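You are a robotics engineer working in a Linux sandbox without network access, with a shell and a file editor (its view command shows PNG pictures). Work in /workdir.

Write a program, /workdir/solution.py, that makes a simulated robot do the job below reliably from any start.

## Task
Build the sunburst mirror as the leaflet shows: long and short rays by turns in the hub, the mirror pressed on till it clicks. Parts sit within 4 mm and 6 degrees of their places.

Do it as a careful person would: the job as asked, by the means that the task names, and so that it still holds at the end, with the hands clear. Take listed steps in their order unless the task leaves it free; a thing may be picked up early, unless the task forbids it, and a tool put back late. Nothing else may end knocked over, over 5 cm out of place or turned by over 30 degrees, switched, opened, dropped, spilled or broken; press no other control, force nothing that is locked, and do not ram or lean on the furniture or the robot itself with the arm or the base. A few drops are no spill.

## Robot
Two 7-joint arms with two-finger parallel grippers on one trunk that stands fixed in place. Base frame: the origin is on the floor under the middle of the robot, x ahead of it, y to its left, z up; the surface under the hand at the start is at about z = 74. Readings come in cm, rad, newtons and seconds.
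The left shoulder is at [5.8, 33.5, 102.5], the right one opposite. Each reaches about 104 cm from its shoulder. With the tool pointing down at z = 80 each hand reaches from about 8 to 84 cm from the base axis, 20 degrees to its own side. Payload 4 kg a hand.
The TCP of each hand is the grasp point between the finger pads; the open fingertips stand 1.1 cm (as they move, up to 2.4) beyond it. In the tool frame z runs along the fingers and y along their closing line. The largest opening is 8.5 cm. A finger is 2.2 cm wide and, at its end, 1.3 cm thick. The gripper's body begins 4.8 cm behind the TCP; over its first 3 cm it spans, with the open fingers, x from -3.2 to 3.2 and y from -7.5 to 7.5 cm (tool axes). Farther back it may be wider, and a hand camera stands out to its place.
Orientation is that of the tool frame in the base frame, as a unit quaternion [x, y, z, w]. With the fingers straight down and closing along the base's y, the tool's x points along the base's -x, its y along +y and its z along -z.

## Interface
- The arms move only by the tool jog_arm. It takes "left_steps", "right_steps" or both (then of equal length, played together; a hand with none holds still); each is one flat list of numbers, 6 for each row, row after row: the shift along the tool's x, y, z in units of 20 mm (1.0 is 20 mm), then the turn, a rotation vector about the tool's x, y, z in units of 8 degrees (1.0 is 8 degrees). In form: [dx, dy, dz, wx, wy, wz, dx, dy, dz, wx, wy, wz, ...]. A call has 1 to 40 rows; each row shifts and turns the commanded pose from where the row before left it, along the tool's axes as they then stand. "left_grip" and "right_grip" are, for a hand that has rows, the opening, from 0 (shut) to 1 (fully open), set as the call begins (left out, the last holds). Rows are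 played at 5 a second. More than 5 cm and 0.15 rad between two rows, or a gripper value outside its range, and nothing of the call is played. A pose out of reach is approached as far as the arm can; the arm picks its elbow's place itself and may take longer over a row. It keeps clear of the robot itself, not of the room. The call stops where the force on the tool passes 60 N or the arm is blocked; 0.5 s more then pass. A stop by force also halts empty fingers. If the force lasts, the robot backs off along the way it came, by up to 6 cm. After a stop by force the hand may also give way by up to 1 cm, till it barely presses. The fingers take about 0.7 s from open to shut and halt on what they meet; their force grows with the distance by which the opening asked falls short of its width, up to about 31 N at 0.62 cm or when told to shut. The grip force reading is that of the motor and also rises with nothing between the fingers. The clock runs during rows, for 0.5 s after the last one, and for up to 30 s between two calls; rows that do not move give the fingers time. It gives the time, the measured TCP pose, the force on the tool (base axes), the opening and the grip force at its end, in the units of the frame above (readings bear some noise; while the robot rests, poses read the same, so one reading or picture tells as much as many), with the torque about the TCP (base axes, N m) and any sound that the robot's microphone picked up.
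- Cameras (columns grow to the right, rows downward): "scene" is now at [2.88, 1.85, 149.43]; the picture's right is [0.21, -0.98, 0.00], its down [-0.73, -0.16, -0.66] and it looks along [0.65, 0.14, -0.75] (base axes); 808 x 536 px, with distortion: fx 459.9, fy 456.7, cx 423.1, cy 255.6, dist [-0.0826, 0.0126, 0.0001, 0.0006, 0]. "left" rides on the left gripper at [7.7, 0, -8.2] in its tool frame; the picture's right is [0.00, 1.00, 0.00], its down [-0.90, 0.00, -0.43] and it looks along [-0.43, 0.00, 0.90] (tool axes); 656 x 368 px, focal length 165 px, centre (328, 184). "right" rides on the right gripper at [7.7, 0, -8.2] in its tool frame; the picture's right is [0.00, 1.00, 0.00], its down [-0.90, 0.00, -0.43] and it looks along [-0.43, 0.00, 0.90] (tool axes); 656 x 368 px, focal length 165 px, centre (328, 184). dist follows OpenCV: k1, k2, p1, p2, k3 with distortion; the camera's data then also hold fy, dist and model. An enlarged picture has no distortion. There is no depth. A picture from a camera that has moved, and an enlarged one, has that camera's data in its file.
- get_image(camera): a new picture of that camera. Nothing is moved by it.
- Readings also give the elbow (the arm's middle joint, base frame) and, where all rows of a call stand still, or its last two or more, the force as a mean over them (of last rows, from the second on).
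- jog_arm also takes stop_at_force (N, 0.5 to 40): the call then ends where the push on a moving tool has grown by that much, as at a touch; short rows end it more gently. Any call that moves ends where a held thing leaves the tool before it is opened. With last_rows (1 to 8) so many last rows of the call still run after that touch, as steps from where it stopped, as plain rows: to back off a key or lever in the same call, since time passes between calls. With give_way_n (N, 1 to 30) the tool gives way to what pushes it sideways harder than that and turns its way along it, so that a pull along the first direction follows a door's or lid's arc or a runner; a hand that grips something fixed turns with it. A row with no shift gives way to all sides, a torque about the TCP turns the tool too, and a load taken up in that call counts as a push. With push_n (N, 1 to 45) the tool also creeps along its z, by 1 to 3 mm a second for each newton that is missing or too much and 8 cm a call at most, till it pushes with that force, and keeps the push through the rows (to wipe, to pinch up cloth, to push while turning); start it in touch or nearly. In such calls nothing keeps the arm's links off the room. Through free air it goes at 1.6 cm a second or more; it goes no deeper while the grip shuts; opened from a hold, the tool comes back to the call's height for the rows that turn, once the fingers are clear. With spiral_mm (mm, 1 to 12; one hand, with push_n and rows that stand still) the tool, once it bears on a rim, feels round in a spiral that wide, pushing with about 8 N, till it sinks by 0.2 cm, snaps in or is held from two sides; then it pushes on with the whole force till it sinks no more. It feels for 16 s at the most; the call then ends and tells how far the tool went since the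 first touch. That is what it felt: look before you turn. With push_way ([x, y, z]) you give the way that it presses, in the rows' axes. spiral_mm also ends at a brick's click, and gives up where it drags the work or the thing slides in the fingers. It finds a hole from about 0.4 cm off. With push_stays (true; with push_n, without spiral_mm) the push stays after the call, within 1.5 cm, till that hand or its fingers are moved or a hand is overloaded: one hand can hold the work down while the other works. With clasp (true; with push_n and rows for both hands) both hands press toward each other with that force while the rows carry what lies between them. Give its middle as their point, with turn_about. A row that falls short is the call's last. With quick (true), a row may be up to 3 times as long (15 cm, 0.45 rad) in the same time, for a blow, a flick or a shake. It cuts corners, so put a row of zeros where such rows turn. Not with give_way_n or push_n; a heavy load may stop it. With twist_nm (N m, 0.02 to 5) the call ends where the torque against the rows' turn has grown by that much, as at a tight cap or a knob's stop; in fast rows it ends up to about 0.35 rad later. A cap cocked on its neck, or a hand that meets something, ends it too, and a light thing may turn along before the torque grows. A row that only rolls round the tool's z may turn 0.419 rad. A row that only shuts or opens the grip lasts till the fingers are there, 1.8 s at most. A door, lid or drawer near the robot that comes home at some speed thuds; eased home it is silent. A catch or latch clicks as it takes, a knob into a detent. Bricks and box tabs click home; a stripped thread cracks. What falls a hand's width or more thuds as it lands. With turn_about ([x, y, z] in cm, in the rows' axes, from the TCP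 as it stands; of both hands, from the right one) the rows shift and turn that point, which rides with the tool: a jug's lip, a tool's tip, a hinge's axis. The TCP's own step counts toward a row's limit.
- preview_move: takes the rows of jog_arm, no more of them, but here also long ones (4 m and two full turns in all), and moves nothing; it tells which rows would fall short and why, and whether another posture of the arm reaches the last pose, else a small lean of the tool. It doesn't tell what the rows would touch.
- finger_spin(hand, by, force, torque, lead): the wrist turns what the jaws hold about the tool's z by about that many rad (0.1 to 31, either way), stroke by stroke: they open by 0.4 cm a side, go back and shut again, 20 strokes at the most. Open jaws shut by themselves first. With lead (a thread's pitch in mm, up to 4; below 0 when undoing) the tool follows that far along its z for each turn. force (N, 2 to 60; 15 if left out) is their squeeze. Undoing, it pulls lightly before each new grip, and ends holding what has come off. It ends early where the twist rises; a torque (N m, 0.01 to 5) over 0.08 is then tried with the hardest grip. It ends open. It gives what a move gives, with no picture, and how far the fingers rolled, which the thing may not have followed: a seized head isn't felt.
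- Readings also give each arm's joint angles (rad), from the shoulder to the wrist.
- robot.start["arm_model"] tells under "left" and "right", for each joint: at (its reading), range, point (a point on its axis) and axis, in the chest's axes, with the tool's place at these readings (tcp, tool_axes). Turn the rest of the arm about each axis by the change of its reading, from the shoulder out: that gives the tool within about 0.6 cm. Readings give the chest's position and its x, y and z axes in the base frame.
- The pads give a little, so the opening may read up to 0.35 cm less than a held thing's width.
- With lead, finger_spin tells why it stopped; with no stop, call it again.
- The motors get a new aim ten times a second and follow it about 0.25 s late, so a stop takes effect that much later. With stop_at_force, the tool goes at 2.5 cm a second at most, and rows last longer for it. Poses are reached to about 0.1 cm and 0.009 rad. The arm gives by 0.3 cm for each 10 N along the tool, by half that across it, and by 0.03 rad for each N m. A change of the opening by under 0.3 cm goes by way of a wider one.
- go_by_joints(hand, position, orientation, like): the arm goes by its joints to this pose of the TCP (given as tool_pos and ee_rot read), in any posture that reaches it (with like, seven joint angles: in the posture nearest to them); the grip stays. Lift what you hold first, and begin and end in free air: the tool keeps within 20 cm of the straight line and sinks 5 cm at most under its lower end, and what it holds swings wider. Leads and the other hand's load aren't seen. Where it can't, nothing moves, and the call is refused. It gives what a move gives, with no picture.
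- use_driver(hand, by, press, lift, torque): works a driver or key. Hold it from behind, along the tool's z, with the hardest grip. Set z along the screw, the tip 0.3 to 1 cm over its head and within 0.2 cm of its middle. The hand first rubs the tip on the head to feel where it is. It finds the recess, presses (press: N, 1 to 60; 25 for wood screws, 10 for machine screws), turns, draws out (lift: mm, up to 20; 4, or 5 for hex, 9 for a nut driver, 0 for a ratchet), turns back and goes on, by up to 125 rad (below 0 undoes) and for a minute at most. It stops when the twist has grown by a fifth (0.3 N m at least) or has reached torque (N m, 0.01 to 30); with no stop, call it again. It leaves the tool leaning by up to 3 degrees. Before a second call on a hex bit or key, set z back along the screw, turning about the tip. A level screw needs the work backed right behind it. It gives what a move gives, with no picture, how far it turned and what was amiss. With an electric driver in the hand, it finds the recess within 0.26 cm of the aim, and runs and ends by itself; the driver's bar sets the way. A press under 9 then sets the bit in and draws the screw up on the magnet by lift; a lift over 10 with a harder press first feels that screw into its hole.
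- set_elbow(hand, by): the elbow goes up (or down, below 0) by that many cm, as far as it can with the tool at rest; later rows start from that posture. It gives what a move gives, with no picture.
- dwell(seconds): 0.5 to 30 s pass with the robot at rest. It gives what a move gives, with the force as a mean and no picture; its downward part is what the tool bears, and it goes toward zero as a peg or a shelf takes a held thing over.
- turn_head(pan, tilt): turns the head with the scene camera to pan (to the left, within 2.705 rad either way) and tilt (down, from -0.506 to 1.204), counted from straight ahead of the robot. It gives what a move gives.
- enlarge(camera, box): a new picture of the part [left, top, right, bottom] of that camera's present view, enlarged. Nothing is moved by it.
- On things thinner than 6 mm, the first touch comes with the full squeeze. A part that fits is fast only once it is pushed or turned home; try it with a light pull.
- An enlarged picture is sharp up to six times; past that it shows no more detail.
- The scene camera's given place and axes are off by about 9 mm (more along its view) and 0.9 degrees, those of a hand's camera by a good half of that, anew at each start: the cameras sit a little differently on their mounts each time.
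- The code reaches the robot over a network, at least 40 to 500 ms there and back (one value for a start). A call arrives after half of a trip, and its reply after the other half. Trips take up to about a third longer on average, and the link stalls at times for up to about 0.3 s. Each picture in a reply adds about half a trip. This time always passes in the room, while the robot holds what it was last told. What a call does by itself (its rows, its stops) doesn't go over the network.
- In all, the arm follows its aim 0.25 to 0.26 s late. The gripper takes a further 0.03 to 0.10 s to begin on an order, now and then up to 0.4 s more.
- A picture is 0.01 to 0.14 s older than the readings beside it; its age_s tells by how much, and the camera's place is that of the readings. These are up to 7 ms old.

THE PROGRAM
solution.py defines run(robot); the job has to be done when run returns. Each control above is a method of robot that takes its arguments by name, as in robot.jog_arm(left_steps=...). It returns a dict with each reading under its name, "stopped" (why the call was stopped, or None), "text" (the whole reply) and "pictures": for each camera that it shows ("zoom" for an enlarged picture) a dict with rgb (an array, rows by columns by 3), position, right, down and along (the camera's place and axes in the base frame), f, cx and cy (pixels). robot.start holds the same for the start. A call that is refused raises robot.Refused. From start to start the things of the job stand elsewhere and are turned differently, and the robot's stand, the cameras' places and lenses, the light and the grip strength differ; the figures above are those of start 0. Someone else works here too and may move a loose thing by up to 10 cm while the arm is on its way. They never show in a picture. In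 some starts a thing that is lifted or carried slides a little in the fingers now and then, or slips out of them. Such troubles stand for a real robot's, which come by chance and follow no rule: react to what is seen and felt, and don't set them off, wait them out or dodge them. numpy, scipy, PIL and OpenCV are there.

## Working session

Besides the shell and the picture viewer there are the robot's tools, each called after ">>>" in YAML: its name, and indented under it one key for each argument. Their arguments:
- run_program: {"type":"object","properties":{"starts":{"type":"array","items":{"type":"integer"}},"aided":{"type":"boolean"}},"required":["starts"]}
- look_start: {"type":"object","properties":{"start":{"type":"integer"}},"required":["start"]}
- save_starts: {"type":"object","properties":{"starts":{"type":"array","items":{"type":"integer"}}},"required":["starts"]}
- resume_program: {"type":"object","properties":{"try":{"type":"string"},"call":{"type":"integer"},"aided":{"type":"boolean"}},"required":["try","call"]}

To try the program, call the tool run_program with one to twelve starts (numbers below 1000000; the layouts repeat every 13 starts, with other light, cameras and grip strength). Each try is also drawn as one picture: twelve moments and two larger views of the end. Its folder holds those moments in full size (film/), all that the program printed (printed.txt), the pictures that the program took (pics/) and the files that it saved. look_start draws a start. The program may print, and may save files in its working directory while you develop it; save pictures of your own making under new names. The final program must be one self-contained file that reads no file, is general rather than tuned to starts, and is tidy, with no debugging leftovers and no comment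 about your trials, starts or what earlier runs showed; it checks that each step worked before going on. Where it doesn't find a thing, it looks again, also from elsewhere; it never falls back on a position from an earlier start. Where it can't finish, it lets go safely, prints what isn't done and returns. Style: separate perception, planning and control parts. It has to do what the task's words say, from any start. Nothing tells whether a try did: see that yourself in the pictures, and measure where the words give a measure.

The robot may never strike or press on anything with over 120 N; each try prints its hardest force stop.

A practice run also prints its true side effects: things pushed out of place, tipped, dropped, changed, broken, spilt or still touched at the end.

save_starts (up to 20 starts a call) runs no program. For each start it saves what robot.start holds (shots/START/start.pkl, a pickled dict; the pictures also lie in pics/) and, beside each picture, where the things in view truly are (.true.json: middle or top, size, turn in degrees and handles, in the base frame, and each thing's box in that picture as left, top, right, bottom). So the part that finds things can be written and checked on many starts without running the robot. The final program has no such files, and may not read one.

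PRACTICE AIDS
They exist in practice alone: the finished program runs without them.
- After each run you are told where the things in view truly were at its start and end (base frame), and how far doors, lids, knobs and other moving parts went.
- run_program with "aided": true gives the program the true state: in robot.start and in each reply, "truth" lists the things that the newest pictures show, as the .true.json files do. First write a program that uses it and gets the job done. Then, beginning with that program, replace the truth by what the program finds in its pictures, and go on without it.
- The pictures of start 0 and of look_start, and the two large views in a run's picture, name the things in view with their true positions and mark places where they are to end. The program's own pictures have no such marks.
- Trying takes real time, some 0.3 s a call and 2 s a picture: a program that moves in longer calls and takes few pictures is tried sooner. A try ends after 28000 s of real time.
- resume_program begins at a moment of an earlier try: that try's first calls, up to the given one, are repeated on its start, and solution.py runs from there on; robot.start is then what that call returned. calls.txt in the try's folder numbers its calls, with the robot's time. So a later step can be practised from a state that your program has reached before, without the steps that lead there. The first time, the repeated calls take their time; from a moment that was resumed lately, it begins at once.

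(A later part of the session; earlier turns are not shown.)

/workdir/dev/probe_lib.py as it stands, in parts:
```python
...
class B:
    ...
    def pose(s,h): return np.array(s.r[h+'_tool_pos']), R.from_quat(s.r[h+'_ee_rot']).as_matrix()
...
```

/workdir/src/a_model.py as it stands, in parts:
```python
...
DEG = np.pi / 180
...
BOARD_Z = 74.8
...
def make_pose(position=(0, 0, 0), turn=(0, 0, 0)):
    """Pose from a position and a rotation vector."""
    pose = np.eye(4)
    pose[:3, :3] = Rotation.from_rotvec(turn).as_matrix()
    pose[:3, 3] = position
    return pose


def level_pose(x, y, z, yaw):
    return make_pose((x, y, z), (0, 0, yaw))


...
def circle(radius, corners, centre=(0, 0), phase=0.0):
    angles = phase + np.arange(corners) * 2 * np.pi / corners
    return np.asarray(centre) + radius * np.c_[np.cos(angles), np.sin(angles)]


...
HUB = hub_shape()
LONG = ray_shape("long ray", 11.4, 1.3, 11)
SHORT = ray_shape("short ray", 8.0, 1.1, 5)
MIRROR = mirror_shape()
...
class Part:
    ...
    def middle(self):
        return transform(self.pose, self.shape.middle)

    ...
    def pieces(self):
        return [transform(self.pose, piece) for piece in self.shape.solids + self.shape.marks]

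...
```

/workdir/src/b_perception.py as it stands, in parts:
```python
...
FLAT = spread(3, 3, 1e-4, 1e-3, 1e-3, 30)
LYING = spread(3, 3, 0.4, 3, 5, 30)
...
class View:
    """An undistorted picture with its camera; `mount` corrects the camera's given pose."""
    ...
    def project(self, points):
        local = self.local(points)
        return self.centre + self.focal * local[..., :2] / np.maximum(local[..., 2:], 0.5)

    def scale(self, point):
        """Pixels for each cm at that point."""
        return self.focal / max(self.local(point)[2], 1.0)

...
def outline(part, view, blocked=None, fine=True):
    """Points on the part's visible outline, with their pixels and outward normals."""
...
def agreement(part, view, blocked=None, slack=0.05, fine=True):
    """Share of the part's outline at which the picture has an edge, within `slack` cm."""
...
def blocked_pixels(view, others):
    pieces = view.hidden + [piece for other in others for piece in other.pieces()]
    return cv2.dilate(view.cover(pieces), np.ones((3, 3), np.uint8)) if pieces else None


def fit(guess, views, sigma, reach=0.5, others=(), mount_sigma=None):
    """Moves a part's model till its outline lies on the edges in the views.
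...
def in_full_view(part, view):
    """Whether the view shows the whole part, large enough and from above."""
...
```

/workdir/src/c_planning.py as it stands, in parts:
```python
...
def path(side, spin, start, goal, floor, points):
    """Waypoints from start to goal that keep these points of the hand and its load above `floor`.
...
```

```bash
cd /workdir && cut -c1-260 runs/012_start0/log.txt | head -150; wc runs/012_start0/log.txt
```

```text
  29.8    drift left [ 0.   -0.02 -0.32] 0.006 at [55.02 16.25 92.31] [49.93  0.78 -0.  ] [0.11, 0.504, -0.325, 1.676, 0.239, 0.787, -0.192]
  49.1 CAL hub [66.38 11.9  75.8 ] [28. -0. -0.] 0.93 [-0.13  0.29  1.47] [ 0.11 -0.26 -0.64]
  49.1   review [3] +long  [72.99 27.9  75.5 ] [-112.    0.    0.] 0.85; +short [56.02  1.97 74.54] [-81.  -1.  -6.] 0.87; +short [66.03 -0.79 75.5 ] [29.  0.  0.] 0.68
  68.9    drift right [-0.16  0.17  0.19] 0.004 at [56.87  3.63 92.31] [60.16  0.98 -0.  ] [0.435, 0.738, -0.372, 1.243, 0.307, 1.007, -0.204]
  87.3 CAL hub [66.28 11.9  75.8 ] [27.  0.  0.] 0.95 [ 0.55  0.35 -1.17] [-0.71 -0.28  0.29]
  87.3   review [9] +long  [53.51 27.64 74.78] [117.   4.  -2.] 0.87; +short [82.05 -3.15 75.5 ] [138.   0.  -0.] 0.73; ~short [55.62  2.43 74.39] [-82.  -1.  -9.] 0.89 by [-0.4   0.46 -0.16]
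  97.4 SCENE 10 6 (array([ 0.39,  0.79, -3.11]), array([-0.35, -0.38,  0.78]))
  97.4   review [16, 17] +short [55.79  2.57 75.5 ] [-82.   0.  -0.] 0.91; +short [ 73.48 -10.89  75.5 ] [-105.    0.   -0.] 0.79; +short [65.7  -0.92 75.5 ] [29. -0.  0.] 0.78; +short [82.24 -3.21 75.5 ] [138.   0.  -0.] 0.65; +mirro [ 61.56 -14.65  77.1 ] [ 
  97.4 PLAN v18 left long  [64.81 33.34 75.5 ] [105.  -0.   0.] 0.90 -> seat [57.89 14.03 76.58] 162 cost 0.0 grasp [6.2  0.   2.67] x[-1.  0.  0.] roll 0.00
 118.9   review [18] -long  [52.3  26.9  76.74] [115.   8.  -5.] 0.20; +long  [53.69 27.01 75.36] [118.   6.  -7.] 0.88; ~long  [65.03 32.94 75.5 ] [105.  -0.  -0.] 0.89 by [ 0.22 -0.4   0.  ]
 122.0 SETBACK <run_path>.Setback: the long ray has moved
 127.1   review [20, 21] +long  [63.55 40.45 75.5 ] [104.  -0.   0.] 0.90; ~long  [53.08 27.26 75.65] [116.   6.  -7.] 0.86 by [-0.61  0.25  0.29]
 127.1 PLAN v22 left long  [53.08 27.26 75.65] [116.   6.  -7.] 0.86 -> seat [57.89 14.03 76.58] 162 cost 0.0 grasp [6.2  0.   2.67] x[-1.  0.  0.] roll 0.00
 136.0   review [22] ~long  [53.68 27.15 75.48] [117.   8. -11.] 0.95 by [ 0.6  -0.1  -0.17]
 138.5  then same long  [53.64 27.07 75.51] [117.   6. -10.] 0.95
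 149.1   lower 0.00 () 
 151.4   took v24 1.43 long  [53.59 27.06 75.48] [118.   7. -10.] 0.87 off [-0.02 -0.03  0.07]
 154.8   held v25 0.85 [-0.    0.02 -0.  ] [-0.  -0.  -0.3]
 154.8   review [25] -short [55.79  2.57 75.5 ] [-82.   0.  -0.] 0.46; +short [56.19  2.56 75.5 ] [-82.  -0.  -0.] 0.69
 159.5   held v26 0.86 [ 0.   -0.01 -0.  ] [ 0.   -0.    0.15]
 159.5 SETBACK <run_path>.Setback: the hub has moved
 164.6   held v27 0.83 [ 0.01 -0.   -0.  ] [ 0.   -0.   -0.03]
 171.8   lower 0.29 () stop
 185.7 PLAN v30 left long  [72.9  27.98 75.5 ] [-112.    0.    0.] 0.90 -> seat [67.44 18.97 76.71] 72 cost 0.2 grasp [ 6.5  -0.    2.85] x[-0.98  0.    0.21] roll 0.00
 196.9  then same long  [73.04 27.74 75.5 ] [-112.    0.    0.] 0.87
 206.4   lower 0.00 () 
 208.6   took v32 1.43 long  [73.11 27.65 75.5 ] [-111.   -0.    0.] 0.88 off [-0.08 -0.05 -0.07]
 215.8   held v33 0.81 [-0.   -0.02  0.  ] [ 0.   -0.    0.15]
 215.8   review [33] -hub [65.13 11.72 76.96] [27. -1. -0.] 0.32; +hub [66.41 11.84 75.8 ] [28. -0.  0.] 0.92
 215.8 SETBACK <run_path>.Setback: the place for the long ray is no longer free or within reach
 224.1   held v34 0.88 [-0.02  0.01  0.  ] [ 0.   -0.   -0.15]
 230.9   lower 0.00 () 
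 243.3   review [35, 36] ~hub [65.3  11.75 76.79] [27. -0. -0.] 0.89 by [-1.1  -0.09  0.99]
 243.3 PLAN v37 left long  [58.35 20.49 75.5 ] [60.  0.  0.] 0.94 -> seat [58.06 14.06 76.45] 162 cost 0.2 grasp [5.9  0.   2.85] x[-0.98  0.   -0.21] roll 0.00
 256.9  then same long  [58.44 20.5  75.7 ] [60.  1. -2.] 0.87
 266.6   lower 0.00 () 
 269.0   took v39 1.38 long  [58.32 20.57 75.65] [60.  1. -1.] 0.91 off [ 0.11  0.02 -0.06]
 274.0   held v40 0.88 [-0.01  0.01 -0.  ] [-0.    0.   -0.02]
 274.0   review [40] -short [56.19  2.56 75.5 ] [-82.  -0.  -0.] 0.53; +short [56.19  2.63 75.5 ] [-82.  -0.  -0.] 0.53
 278.9   held v41 0.87 [ 0.    0.01 -0.  ] [ 0.   -0.   -0.09]
 278.9 SETBACK <run_path>.Setback: the hub has moved
 284.9   held v42 0.85 [0.01 0.   0.  ] [ 0.   -0.    0.01]
 291.8   lower 0.29 () stop
 305.7 PLAN v45 left long  [70.31 24.56 75.5 ] [120.   0.   0.] 0.90 -> seat [67.61 19.   76.51] 72 cost 0.5 grasp [4.7  0.   2.67] x[-1.  0.  0.] roll 0.00
 317.3  then same long  [70.35 24.52 75.63] [120.   1.  -2.] 0.93
 327.3   lower 0.00 () 
 329.6   took v47 1.46 long  [70.33 24.51 75.61] [120.   1.  -1.] 0.89 off [0.17 0.   0.04]
 332.6   held v48 0.76 [ 0.02 -0.02  0.  ] [ 0.   -0.    0.06]
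 332.6   review [48] -hub [65.3  11.75 76.79] [27. -0. -0.] 0.29; +hub [66.41 11.89 75.8 ] [28.  0. -0.] 0.91
 344.1   held v49 0.83 [-0.01  0.02  0.  ] [ 0.   -0.   -0.04]
 344.1   hover [ 0.04 -0.    1.43] hub [66.39 11.88] 27.9
 349.8   lower 0.19 (3.0, 0.1) stop
 361.9   review [50] ~short [56.2   2.28 75.09] [-82.   2.  -3.] 0.87 by [ 0.   -0.34 -0.41]
 361.9  inspect v50 ['l 0.12 0 0.89']
 366.1    drift left [-0.31 -0.2  -0.09] 0.005 at [33. 55. 92.] [40.25  0.87  0.  ] [-0.716, 0.253, -0.028, 2.023, 0.005, 0.864, 0.012]
 366.1   review [51, 52] ~long  [73.67 15.57 75.29] [27.  5. -4.] 0.89 by [ 0.56  0.14 -0.21]; ~short [55.79  2.57 75.5 ] [-82.   0.  -0.] 0.90 by [-0.4   0.29  0.41]
 366.1 PLAN v53 left long  [58.34 20.62 75.5 ] [60. -0. -0.] 0.88 -> seat [62.91 18.65 75.5 ] 118 cost 0.5 grasp [4.7  0.   2.67] x[-1.  0.  0.] roll 0.00
 379.2  then same long  [58.33 20.55 75.7 ] [60.  1. -1.] 0.89
 388.8   lower 0.00 () 
 391.1   took v55 1.41 long  [58.43 20.47 75.69] [60.  1. -0.] 0.92 off [-0.07 -0.   -0.04]
 394.4   held v56 0.88 [-0.01  0.02 -0.  ] [-0.    0.   -0.14]
 398.7   held v57 0.85 [-0.  0. -0.] [ 0.  0. -0.]
 398.7   hover [0.08 0.01 1.39] hub [66.4  11.92] 27.9
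 406.4   lower 1.22 (3.0, 0.1) stop
 409.0   held v58 0.84 [ 0.  0. -0.] [-0.    0.   -0.04]
 409.0   hover [ 0.   -0.03  1.61] hub [66.39 11.9 ] 27.9
 418.3   lower 0.28 (3.0, 0.1) stop
 428.1   review [59] -short [55.79  2.57 75.5 ] [-82.   0.  -0.] 0.50; +short [56.15  2.04 74.57] [-81.  -1.  -4.] 0.87
 428.1  inspect v59 ['l 0.07 0 0.77', 'l 0.17 0 0.82']
 432.7   review [60, 61] ~long  [73.63 15.56 75.3 ] [27.  5. -4.] 0.89 by [ 0.42  0.08 -0.2 ]; ~short [55.79  2.56 75.5 ] [-82.   0.  -0.] 0.91 by [-0.35  0.53  0.93]
 432.7 PLAN v62 left long  [73.63 15.56 75.3 ] [27.  5. -4.] 0.89 -> seat [73.18 15.54 75.5 ] 28 cost 0.7 grasp [4.4  0.   2.85] x[-0.98  0.   -0.21] roll 0.00
 441.1    drift left [-0.33 -0.03  0.08] 0.001 at [72.72 19.22 85.64] [65.68  1.1  -2.42] [-0.017, 1.026, -0.625, 0.958, 0.621, 1.176, 2.135]
 443.1  then None
 450.5   review [63, 64] ~long  [73.67 15.58 75.29] [27.  5. -4.] 0.89 by [ 0.35  0.2  -0.21]
 450.5 PLAN v65 left long  [73.67 15.58 75.29] [27.  5. -4.] 0.89 -> seat [73.18 15.54 75.5 ] 28 cost 0.7 grasp [4.4  0.   2.85] x[-0.98  0.   -0.21] roll 0.00
 461.2   review [65] ~long  [73.29 15.37 75.5 ] [28.  0. -0.] 0.82 by [-0.38 -0.21  0.21]
 461.2  then None
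 468.8   review [66, 67] ~long  [73.67 15.58 75.29] [27.  5. -4.] 0.89 by [ 0.38  0.21 -0.21]
 468.8 PLAN v68 left long  [73.67 15.58 75.29] [27.  5. -4.] 0.89 -> seat [73.18 15.54 75.5 ] 28 cost 0.7 grasp [4.4  0.   2.85] x[-0.98  0.   -0.21] roll 0.00
 479.9   review [68] ~long  [73.3  15.38 75.5 ] [28.  0. -0.] 0.83 by [-0.37 -0.19  0.21]
 479.9  then None
 487.3   review [69, 70] ~long  [73.67 15.58 75.29] [27.  5. -4.] 0.90 by [ 0.37  0.19 -0.21]
 487.3 PLAN v71 left long  [73.67 15.58 75.29] [27.  5. -4.] 0.90 -> seat [73.18 15.54 75.5 ] 28 cost 0.7 grasp [4.4  0.   2.85] x[-0.98  0.   -0.21] roll 0.00
 498.4   review [71] ~long  [73.3  15.39 75.5 ] [28.  0. -0.] 0.79 by [-0.36 -0.18  0.21]
 498.4  then None
 505.9    drift left [ 0.29 -0.11 -0.17] 0.005 at [33. 55. 92.] [40.25  0.87  0.  ] [-0.604, 0.265, 0.094, 2.007, -0.033, 0.874, 0.051]
 505.9   review [72, 73] ~long  [73.66 15.57 75.29] [27.  5. -4.] 0.89 by [ 0.36  0.18 -0.21]
 505.9 PLAN v74 left long  [73.66 15.57 75.29] [27.  5. -4.] 0.89 -> seat [73.18 15.54 75.5 ] 28 cost 0.7 grasp [4.4  0.   2.85] x[-0.98  0.   -0.21] roll 0.00
 517.5  then None
 525.1 PLAN v77 left long  [73.67 15.58 75.29] [27.  5. -4.] 0.89 -> seat [73.18 15.54 75.5 ] 28 cost 0.7 grasp [4.4  0.   2.85] x[-0.98  0.   -0.21] roll 0.00
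 536.1   review [77] ~long  [73.32 15.38 75.5 ] [28.  0. -0.] 0.81 by [-0.35 -0.2   0.21]
 536.1  then None
 543.7    drift left [-0.28 -0.08  0.13] 0.007 at [33. 55. 92.] [40.25  0.87  0.  ] [-0.625, 0.251, 0.077, 2.014, -0.021, 0.881, 0.044]
 543.7   review [78, 79] ~long  [73.67 15.58 75.28] [27.  5. -4.] 0.89 by [ 0.35  0.19 -0.22]
 543.7 PLAN v80 left long  [73.67 15.58 75.28] [27.  5. -4.] 0.89 -> seat [73.18 15.54 75.5 ] 28 cost 0.7 grasp [4.4  0.   2.85] x[-0.98  0.   -0.21] roll 0.00
 554.2   review [80] ~long  [73.3  15.38 75.5 ] [28.  0. -0.] 0.81 by [-0.38 -0.2   0.22]
 554.2  then None
 561.4   review [81, 82] ~long  [73.67 15.58 75.29] [27.  5. -4.] 0.89 by [ 0.37  0.2  -0.21]
 561.4 PLAN v83 left long  [73.67 15.58 75.29] [27.  5. -4.] 0.89 -> seat [73.18 15.54 75.5 ] 28 cost 0.7 grasp [4.4  0.   2.85] x[-0.98  0.   -0.21] roll 0.00
 572.4   review [83] ~long  [73.31 15.37 75.5 ] [28.  0. -0.] 0.82 by [-0.36 -0.2   0.21]
 572.4  then None
 580.1    drift left [0.19 0.   0.27] 0.009 at [33. 55. 92.] [40.25  0.87  0.  ] [-0.63, 0.251, 0.061, 2.011, -0.016, 0.874, 0.035]
 580.1   review [84, 85] ~long  [73.67 15.58 75.29] [27.  5. -4.] 0.89 by [ 0.36  0.2  -0.21]
 580.1 PLAN v86 left long  [73.67 15.58 75.29] [27.  5. -4.] 0.89 -> seat [73.18 15.54 75.5 ] 28 cost 0.7 grasp [4.4  0.   2.85] x[-0.98  0.   -0.21] roll 0.00
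 588.6    drift left [-0.1  -0.11 -0.35] 0.007 at [72.84 19.26 85.63] [65.99  1.12 -2.43] [-0.026, 1.058, -0.675, 0.929, 0.672, 1.206, 2.122]
 590.5   review [86] ~long  [73.29 15.39 75.5 ] [28.  0. -0.] 0.81 by [-0.38 -0.19  0.21]
 590.5  then None
 597.8   review [87, 88] ~long  [73.67 15.58 75.29] [27.  5. -4.] 0.89 by [ 0.38  0.19 -0.21]
 597.8 PLAN v89 left long  [73.67 15.58 75.29] [27.  5. -4.] 0.89 -> seat [73.18 15.54 75.5 ] 28 cost 0.7 grasp [4.4  0.   2.85] x[-0.98  0.   -0.21] roll 0.00
 608.0   review [89] ~long  [73.3  15.39 75.5 ] [28.  0. -0.] 0.81 by [-0.37 -0.19  0.21]
 608.0  then None
 615.4   review [90, 91] ~long  [73.66 15.58 75.29] [27.  5. -4.] 0.89 by [ 0.36  0.18 -0.21]
 615.4 PLAN v92 left long  [73.66 15.58 75.29] [27.  5. -4.] 0.89 -> seat [73.18 15.54 75.5 ] 28 cost 0.7 grasp [4.4  0.   2.85] x[-0.98  0.   -0.21] roll 0.00
 627.1  then None
 634.3 PLAN v95 left long  [73.67 15.58 75.29] [27.  5. -4.] 0.90 -> seat [73.18 15.54 75.5 ] 28 cost 0.7 grasp [4.4  0.   2.85] x[-0.98  0.   -0.21] roll 0.00
 644.9   review [95] ~long  [73.3  15.41 75.5 ] [28.  0. -0.] 0.80 by [-0.37 -0.17  0.21]
 644.9  then None
 652.4   review [96, 97] ~long  [73.66 15.58 75.29] [27.  5. -4.] 0.89 by [ 0.37  0.17 -0.21]
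 652.4 PLAN v98 left long  [73.66 15.58 75.29] [27.  5. -4.] 0.89 -> seat [73.18 15.54 75.5 ] 28 cost 0.7 grasp [4.4  0.   2.85] x[-0.98  0.   -0.21] roll 0.00
 662.9   review [98] ~long  [73.29 15.38 75.5 ] [28.  0. -0.] 0.80 by [-0.37 -0.2   0.21]
 662.9  then None
 670.2   review [99, 100] ~long  [73.66 15.57 75.29] [27.  5. -4.] 0.89 by [ 0.36  0.2  -0.21]
 670.2 PLAN v101 left long  [73.66 15.57 75.29] [27.  5. -4.] 0.89 -> seat [73.18 15.54 75.5 ] 28 cost 0.7 grasp [4.4  0.   2.85] x[-0.98  0.   -0.21] roll 0.00
 680.9  then None
 688.2   review [102, 103] ~long  [73.67 15.58 75.29] [27.  5. -4.] 0.89 by [ 0.35  0.19 -0.21]
 688.2 PLAN v104 left long  [73.67 15.58 75.29] [27.  5. -4.] 0.89 -> seat [73.18 15.54 75.5 ] 28 cost 0.7 grasp [4.4  0.   2.85] x[-0.98  0.   -0.21] roll 0.00
 697.2    drift left [-0.23  0.11 -0.26] 0.002 at [72.82 19.3  85.61] [65.88  1.11 -2.43] [-0.054, 1.063, -0.731, 0.946, 0.714, 1.21, 2.105]
 699.2  then None
 706.8    drift left [0.13 0.14 0.32] 0.005 at [33. 55. 92.] [40.25  0.87  0.  ] [-0.709, 0.258, -0.028, 1.998, 0.012, 0.885, 0.007]
 706.8 PLAN v107 left long  [73.66 15.58 75.29] [27.  5. -4.] 0.89 -> seat [73.18 15.54 75.5 ] 28 cost 0.7 grasp [4.4  0.   2.85] x[-0.98  0.   -0.21] roll 0.00
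 716.0    drift left [-0.08 -0.14 -0.37] 0.004 at [72.85 19.28 85.63] [66.    1.12 -2.43] [-0.052, 1.077, -0.754, 0.93, 0.738, 1.223, 2.101]
 717.9   review [107] ~long  [73.3  15.38 75.5 ] [28.  0. -0.] 0.80 by [-0.37 -0.19  0.21]
 717.9  then None
 725.6   review [108, 109] ~long  [73.67 15.58 75.29] [27.  5. -4.] 0.89 by [ 0.37  0.19 -0.21]
 725.6 PLAN v110 left long  [73.67 15.58 75.29] [27.  5. -4.] 0.89 -> seat [73.18 15.54 75.5 ] 28 cost 0.7 grasp [4.4  0.   2.85] x[-0.98  0.   -0.21] roll 0.00
 736.8   review [110] ~long  [73.29 15.37 75.5 ] [28.  0. -0.] 0.80 by [-0.38 -0.21  0.21]
 736.8  then None
 744.3   review [111, 112] ~long  [73.66 15.57 75.29] [27.  5. -4.] 0.89 by [ 0.37  0.2  -0.21]
 744.3 PLAN v113 left long  [73.66 15.57 75.29] [27.  5. -4.] 0.89 -> seat [73.18 15.54 75.5 ] 28 cost 0.7 grasp [4.4  0.   2.85] x[-0.98  0.   -0.21] roll 0.00
 755.8   review [113] ~long  [73.29 15.37 75.5 ] [28.  0. -0.] 0.81 by [-0.37 -0.2   0.21]
 755.8  then None
 763.0   review [114, 115] ~long  [73.67 15.58 75.29] [27.  5. -4.] 0.89 by [ 0.38  0.21 -0.21]
 763.0 PLAN v116 left long  [73.67 15.58 75.29] [27.  5. -4.] 0.89 -> seat [73.18 15.54 75.5 ] 28 cost 0.7 grasp [4.4  0.   2.85] x[-0.98  0.   -0.21] roll 0.00
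 771.9    drift left [ 0.11 -0.18 -0.32] 0.002 at [72.87 19.29 85.63] [66.07  1.12 -2.43] [-0.058, 1.093, -0.791, 0.909, 0.77, 1.246, 2.089]
 773.8   review [116] ~long  [73.32 15.38 75.5 ] [28.  0. -0.] 0.83 by [-0.35 -0.2   0.21]
 773.8  then None
 781.4    drift left [-0.04  0.1   0.31] 0.005 at [33. 55. 92.] [40.25  0.87  0.  ] [-0.771, 0.26, -0.101, 2.0, 0.037, 0.887, -0.016]
 781.4   review [117, 118] ~long  [73.67 15.58 75.29] [27.  5. -4.] 0.90 by [ 0.35  0.2  -0.21]
 781.4 PLAN v119 left long  [73.67 15.58 75.29] [27.  5. -4.] 0.90 -> seat [73.18 15.54 75.5 ] 28 cost 0.7 grasp [4.4  0.   2.85] x[-0.98  0.   -0.21] roll 0.00
 792.5   review [119] ~long  [73.32 15.38 75.5 ] [28.  0. -0.] 0.81 by [-0.35 -0.2   0.21]
  227  3836 21577 runs/012_start0/log.txt
```

View /workdir/runs/012_start0/film.png

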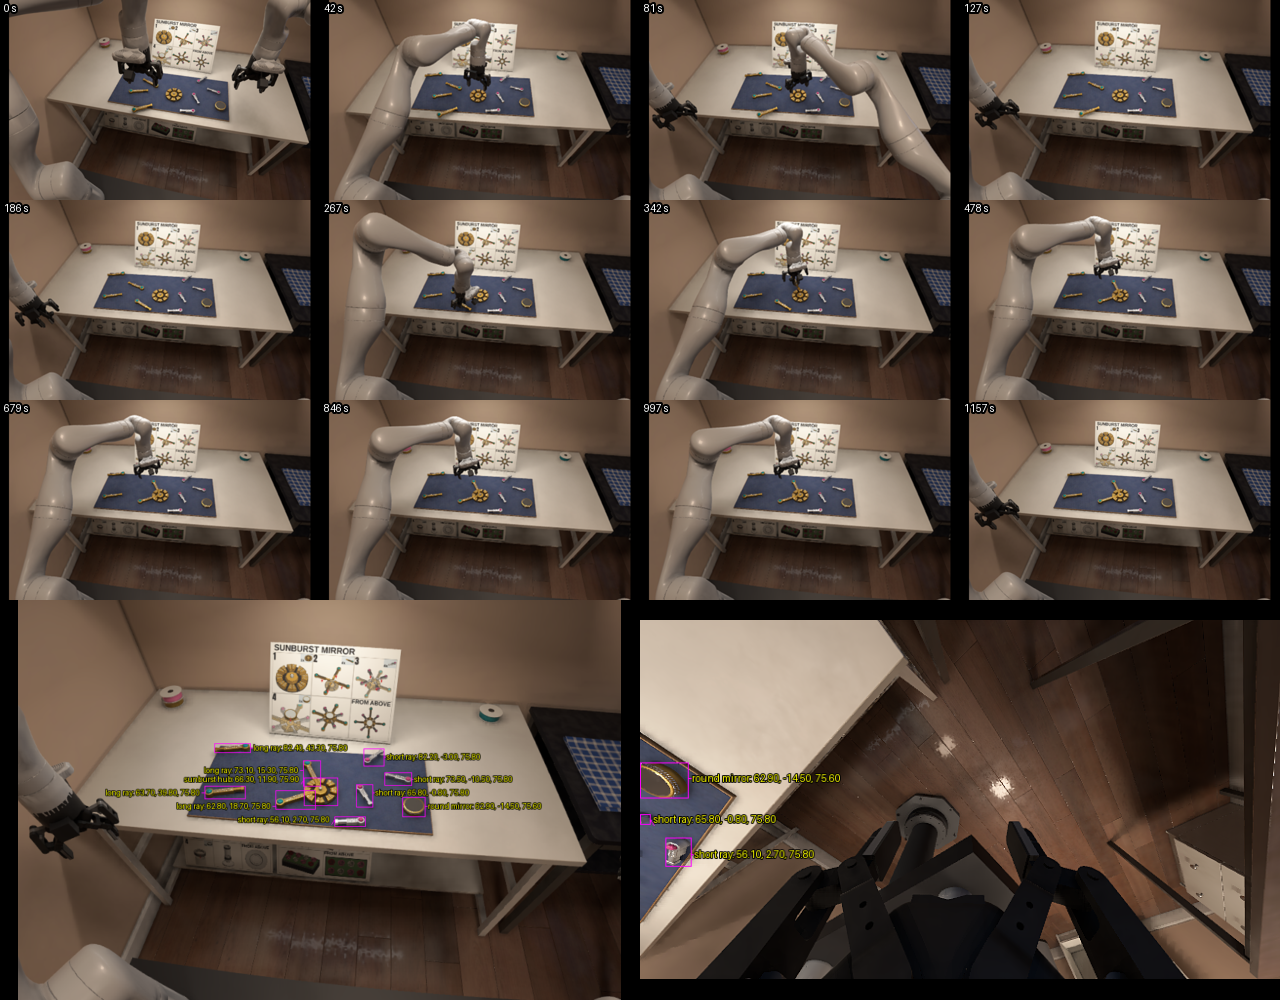

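```bash
cd /workdir && cat dev/lib.py dev/t_show.py; cat > dev/rv.py <<'EOF'
# helpers to replay the views of a run
import sys,pickle,glob,re
sys.path.insert(0,'/workdir/dev')
from lib import *
np.set_printoptions(precision=2,suppress=True,linewidth=200)
def load(run):
    d=glob.glob(f'/workdir/runs/{run:03d}_*')[0]
    raw=pickle.load(open(d+'/views.pkl','rb'))
    def get(n):
        r=raw[n]; pic=dict(r['pic']); pic['rgb']=cv2.imdecode(pic['rgb'],1)
        v=View(pic,r['mount']); v.tool=r['tool']; v.hidden=r['hidden']; v.rgb=pic['rgb']; v.n=n
        return v
    return get
def d(p): return f"{p.shape.name[:5]} {p.middle} {Rotation.from_matrix(p.pose[:3,:3]).as_euler('ZYX',degrees=True).round(1)} {p.score:.2f}"
def at(shape,x,y,yaw,z=BOARD_Z):
    return Part(shape,level_pose(x,y,z+shape.middle[2],yaw*DEG)@make_pose(-shape.middle))
def draw(v,parts,name,box=None,k=None):
    img=v.rgb[:,:,::-1].copy()
    if box is None: box=(0,0,*v.size)
    x0,y0,x1,y1=[int(b) for b in box]; x0=max(x0,0);y0=max(y0,0)
    img=img[y0:y1,x0:x1]; k=k or max(1,min(4,int(1100/img.shape[1])))
    img=cv2.resize(img,None,fx=k,fy=k,interpolation=cv2.INTER_CUBIC)
    for p,c in zip(parts,[(0,255,0),(0,0,255),(255,0,255),(255,255,0)]*5):
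        for q in outline(p,v,blocked_pixels(v,[]))[1]: cv2.circle(img,tuple(((q-[x0,y0])*k).round().astype(int).tolist()),1,c,-1)
    if name: cv2.imwrite(name,img)
    return img
def boxof(v,p,m=25):
    px=v.project(np.vstack(p.pieces())); return (*(px.min(0)-m),*(px.max(0)+m))
EOF
cat > /tmp/a.py <<'EOF'
import sys; sys.path.insert(0,'/workdir/dev')
from rv import *
V=load(12)
for n in (16,17):
    v=V(n); print(v.size,v.focal,v.pose[:3,3],v.scale([66,12,75]))
    for g in (at(HUB,66.3,11.9,27),at(MIRROR,62.9,-14.5,0),at(LONG,72.9,27.7,-112),at(LONG,64.9,32.9,105),at(SHORT,65.8,-0.8,29),at(SHORT,73.5,-10.5,-105)):
        if not in_full_view(g,v): continue
        a=fit(g,[v],FLAT,0.5); b=fit(g,[v],LYING,0.5)
        print(d(a),'|',d(b))
        if g.shape is HUB: draw(v,[a,b],'/tmp/o.png',boxof(v,a),6)
EOF
python3 /tmp/a.py
```

```text
import sys,glob; sys.path.insert(0,'/workdir/dev')
from util import loadpic; from mont import mont
import pickle,json,time
from PIL import Image
for f in sorted(glob.glob('/workdir/src/[a-e]_*.py')): exec(compile(open(f).read(),f,'exec'))
np.set_printoptions(precision=2,suppress=True,linewidth=200)
NAMES={HUB:'sunburst hub',LONG:'long ray',SHORT:'short ray',MIRROR:'round mirror'}
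def overlay(pic,view,parts,k=2):
    im=cv2.resize(pic['rgb'],None,fx=k,fy=k,interpolation=cv2.INTER_CUBIC)
    for p in parts:
        for u,v in outline(p,view,blocked_pixels(view,[]))[1]: cv2.circle(im,(int(u*k),int(v*k)),0 if k<2 else 1,(0,255,0),-1)
    return im
def desc(p): return f"{p.shape.name} {p.middle} ypr {Rotation.from_matrix(p.pose[:3,:3]).as_euler('ZYX',degrees=True).round(1)} s={p.score:.2f}"
exec(open('/workdir/dev/lib.py').read())
S=pickle.load(open(sys.argv[1]+'/shots.pkl','rb'))
print([(i,s['tag']) for i,s in enumerate(S)])
ids=[int(a) for a in sys.argv[2:]]
ims=[S[i]['pic']['rgb'] for i in ids]
while len(ims)%3: ims.append(ims[0]*0)
Image.fromarray(np.vstack([np.hstack(ims[i:i+3]) for i in range(0,len(ims),3)])).save('pics/m.png')
[808 539] 1263.7 [  0.45   0.26 151.27] 12.49056779045662
hub [66.2  11.91 75.8 ] [27.4 -0.  -0. ] 0.81 | hub [65.49 11.79 76.56] [27.4 -0.8 -0.2] 0.89
mirro [ 62.8  -14.94  75.6 ] [-4.1 -0.  -0. ] 0.75 | mirro [ 62.5  -14.88  75.99] [-5.  -1.2 -0.7] 0.81
short [65.7  -0.92 75.5 ] [28.9 -0.   0. ] 0.79 | short [65.68 -0.93 75.5 ] [29.3 -1.2  0.3] 0.80
short [ 73.48 -10.89  75.5 ] [-104.8    0.    -0. ] 0.79 | short [ 73.31 -10.84  75.68] [-103.7    1.2   -0.2] 0.80
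[808 539] 1270.8 [  0.45   0.26 151.27] 12.56074507249527
hub [66.2  11.91 75.8 ] [27.4 -0.  -0. ] 0.81 | hub [65.5  11.8  76.54] [27.4 -1.  -0.3] 0.89
long  [72.9  27.97 75.5 ] [-112.3    0.     0. ] 0.90 | long  [72.92 28.03 75.51] [-111.2    1.5   -0.1] 0.92
long  [64.81 33.34 75.5 ] [104.7  -0.    0. ] 0.90 | long  [64.52 33.17 75.85] [105.4  -0.9  -0.1] 0.93
```

```bash
cd /workdir && cat > /tmp/a.py <<'EOF'
import sys; sys.path.insert(0,'/workdir/dev')
from rv import *
V=load(12)
ims=[]
for ns,g in (((38,37),at(LONG,58.35,20.5,60)),((31,30),at(LONG,72.9,27.7,-112)),((46,45),at(LONG,70.3,24.55,120))):
    vs=[V(n) for n in ns]
    a=fit(g,vs,FLAT,0.4); b=fit(g,vs,LYING,0.4)
    print(ns,d(a),'|',d(b),[round(agreement(a,v,blocked_pixels(v,[])),2) for v in vs])
    for v in vs:
        print('   ',v.n,round(v.scale(g.middle)),d(fit(g,[v],FLAT,0.4)),'|',d(fit(g,[v],LYING,0.4)))
    if not ims: ims=[draw(v,[a,b],None,boxof(v,a),3) for v in vs]
v=V(59); g=at(SHORT,56.1,2.7,-82)
a=fit(g,[v],FLAT,0.4); b=fit(g,[v],LYING,0.4); print(d(a),d(b))
ims.append(draw(v,[a,b],None,boxof(v,a),4))
H=max(i.shape[0] for i in ims)
cv2.imwrite('/tmp/o.png',np.hstack([np.pad(i,((0,H-i.shape[0]),(0,4),(0,0))) for i in ims]))
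EOF
python3 /tmp/a.py
```

```text
(38, 37) long  [58.48 20.59 75.5 ] [59.4 -0.  -0. ] 0.56 | long  [58.43 20.49 75.7 ] [59.5  0.9 -1.5] 0.70 [0.83, 0.56]
    38 28 long  [58.46 20.6  75.5 ] [59.5 -0.   0. ] 0.83 | long  [58.41 20.52 75.66] [59.6  0.7  0.7] 0.85
    37 17 long  [58.56 20.57 75.5 ] [59.7 -0.  -0. ] 0.87 | long  [58.54 20.56 75.58] [59.8 -0.3 -2.2] 0.90
(31, 30) long  [73.04 27.74 75.5 ] [-111.8    0.     0. ] 0.85 | long  [73.06 27.78 75.63] [-111.7    0.9    0.7] 0.88 [0.86, 0.85]
    31 27 long  [73.04 27.74 75.5 ] [-111.8    0.    -0. ] 0.86 | long  [73.06 27.8  75.7 ] [-111.8    1.5    0. ] 0.89
    30 15 long  [73.06 27.74 75.5 ] [-111.7    0.     0. ] 0.87 | long  [73.02 27.71 75.66] [-111.2    3.1    2.6] 0.91
(46, 45) long  [70.31 24.57 75.5 ] [120.1  -0.   -0. ] 0.77 | long  [70.35 24.52 75.63] [120.2   0.8  -1.8] 0.85 [0.83, 0.77]
    46 28 long  [70.3  24.57 75.5 ] [120.2  -0.    0. ] 0.83 | long  [70.33 24.52 75.6 ] [120.2   0.6   0. ] 0.86
    45 15 long  [70.36 24.61 75.5 ] [120.1  -0.   -0. ] 0.93 | long  [70.35 24.59 75.63] [120.    0.8  -1.9] 0.94
short [56.15  2.69 75.5 ] [-84.   0.  -0.] 0.52 short [56.18  2.3  75.08] [-82.3   2.7  -4.2] 0.80
```

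View /tmp/o.png

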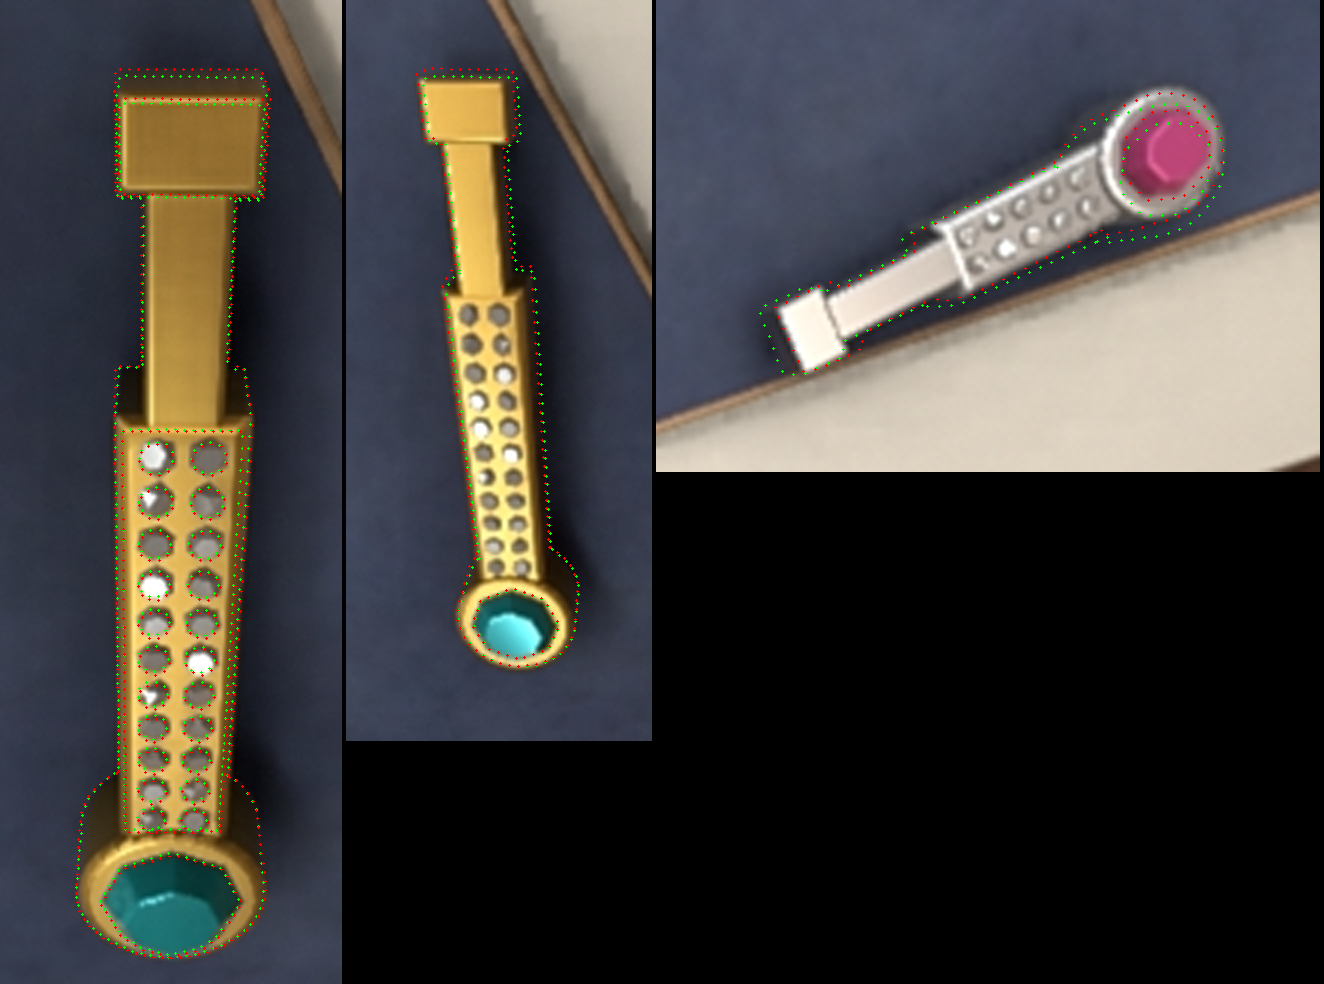

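```bash
cd /workdir && cat > /tmp/a.py <<'EOF'
import sys; sys.path.insert(0,'/workdir/dev')
from rv import *
V=load(12)
ims=[]
G=[at(SHORT,56.12,2.7,-82),at(SHORT,65.8,-0.8,29),at(SHORT,73.5,-10.5,-105),at(SHORT,82.2,-3,139)]
for n in (3,9,16,25,40,50):
    v=V(n)
    for g in G:
        if in_full_view(g,v):
            a=fit(g,[v],FLAT,0.5)
            c=v.project(a.middle); r=4.7*v.scale(a.middle)
            im=draw(v,[a],None,(c[0]-r,c[1]-r,c[0]+r,c[1]+r),3)
            im=cv2.resize(im,(320,320),interpolation=cv2.INTER_AREA); cv2.putText(im,f'v{n} {a.score:.2f} {v.scale(a.middle):.0f}',(4,16),0,0.55,(0,255,255),1); ims.append(im)
while len(ims)%4: ims.append(ims[0]*0)
cv2.imwrite('/tmp/o.png',np.vstack([np.hstack(ims[i:i+4]) for i in range(0,len(ims),4)]))
EOF
python3 /tmp/a.py; grep -h -A12 '"sunburst mirror project board"' shots/*/pics/*scene*.true.json 2>/dev/null | head -0; ls shots shots/1; python3 - <<'EOF'
import json,glob
for f in sorted(glob.glob('/workdir/shots/*/**/*scene*.true.json',recursive=True)):
    t=json.load(open(f)); t=t if isinstance(t,list) else t.get('things',t)
    print(f.split('/')[3],[ (o.get('size'),o.get('middle')) for o in t if 'board' in o.get('name','')])
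EOF
```

```text
shots:
0
1
10
11
12
2
3
4
5
6
7
8
9

shots/1:
pics
start.pkl
0 [([68.0, 30.0, 0.8], None)]
1 [([68.0, 30.0, 0.8], None)]
10 []
11 [([68.0, 30.0, 0.8], None)]
12 [([68.0, 30.0, 0.8], None)]
2 [([68.0, 30.0, 0.8], None)]
3 []
4 [([68.0, 30.0, 0.8], None)]
5 [([68.0, 30.0, 0.8], None)]
6 [([68.0, 30.0, 0.8], None)]
7 [([68.0, 30.0, 0.8], None)]
8 [([68.0, 30.0, 0.8], None)]
9 [([68.0, 30.0, 0.8], None)]
```

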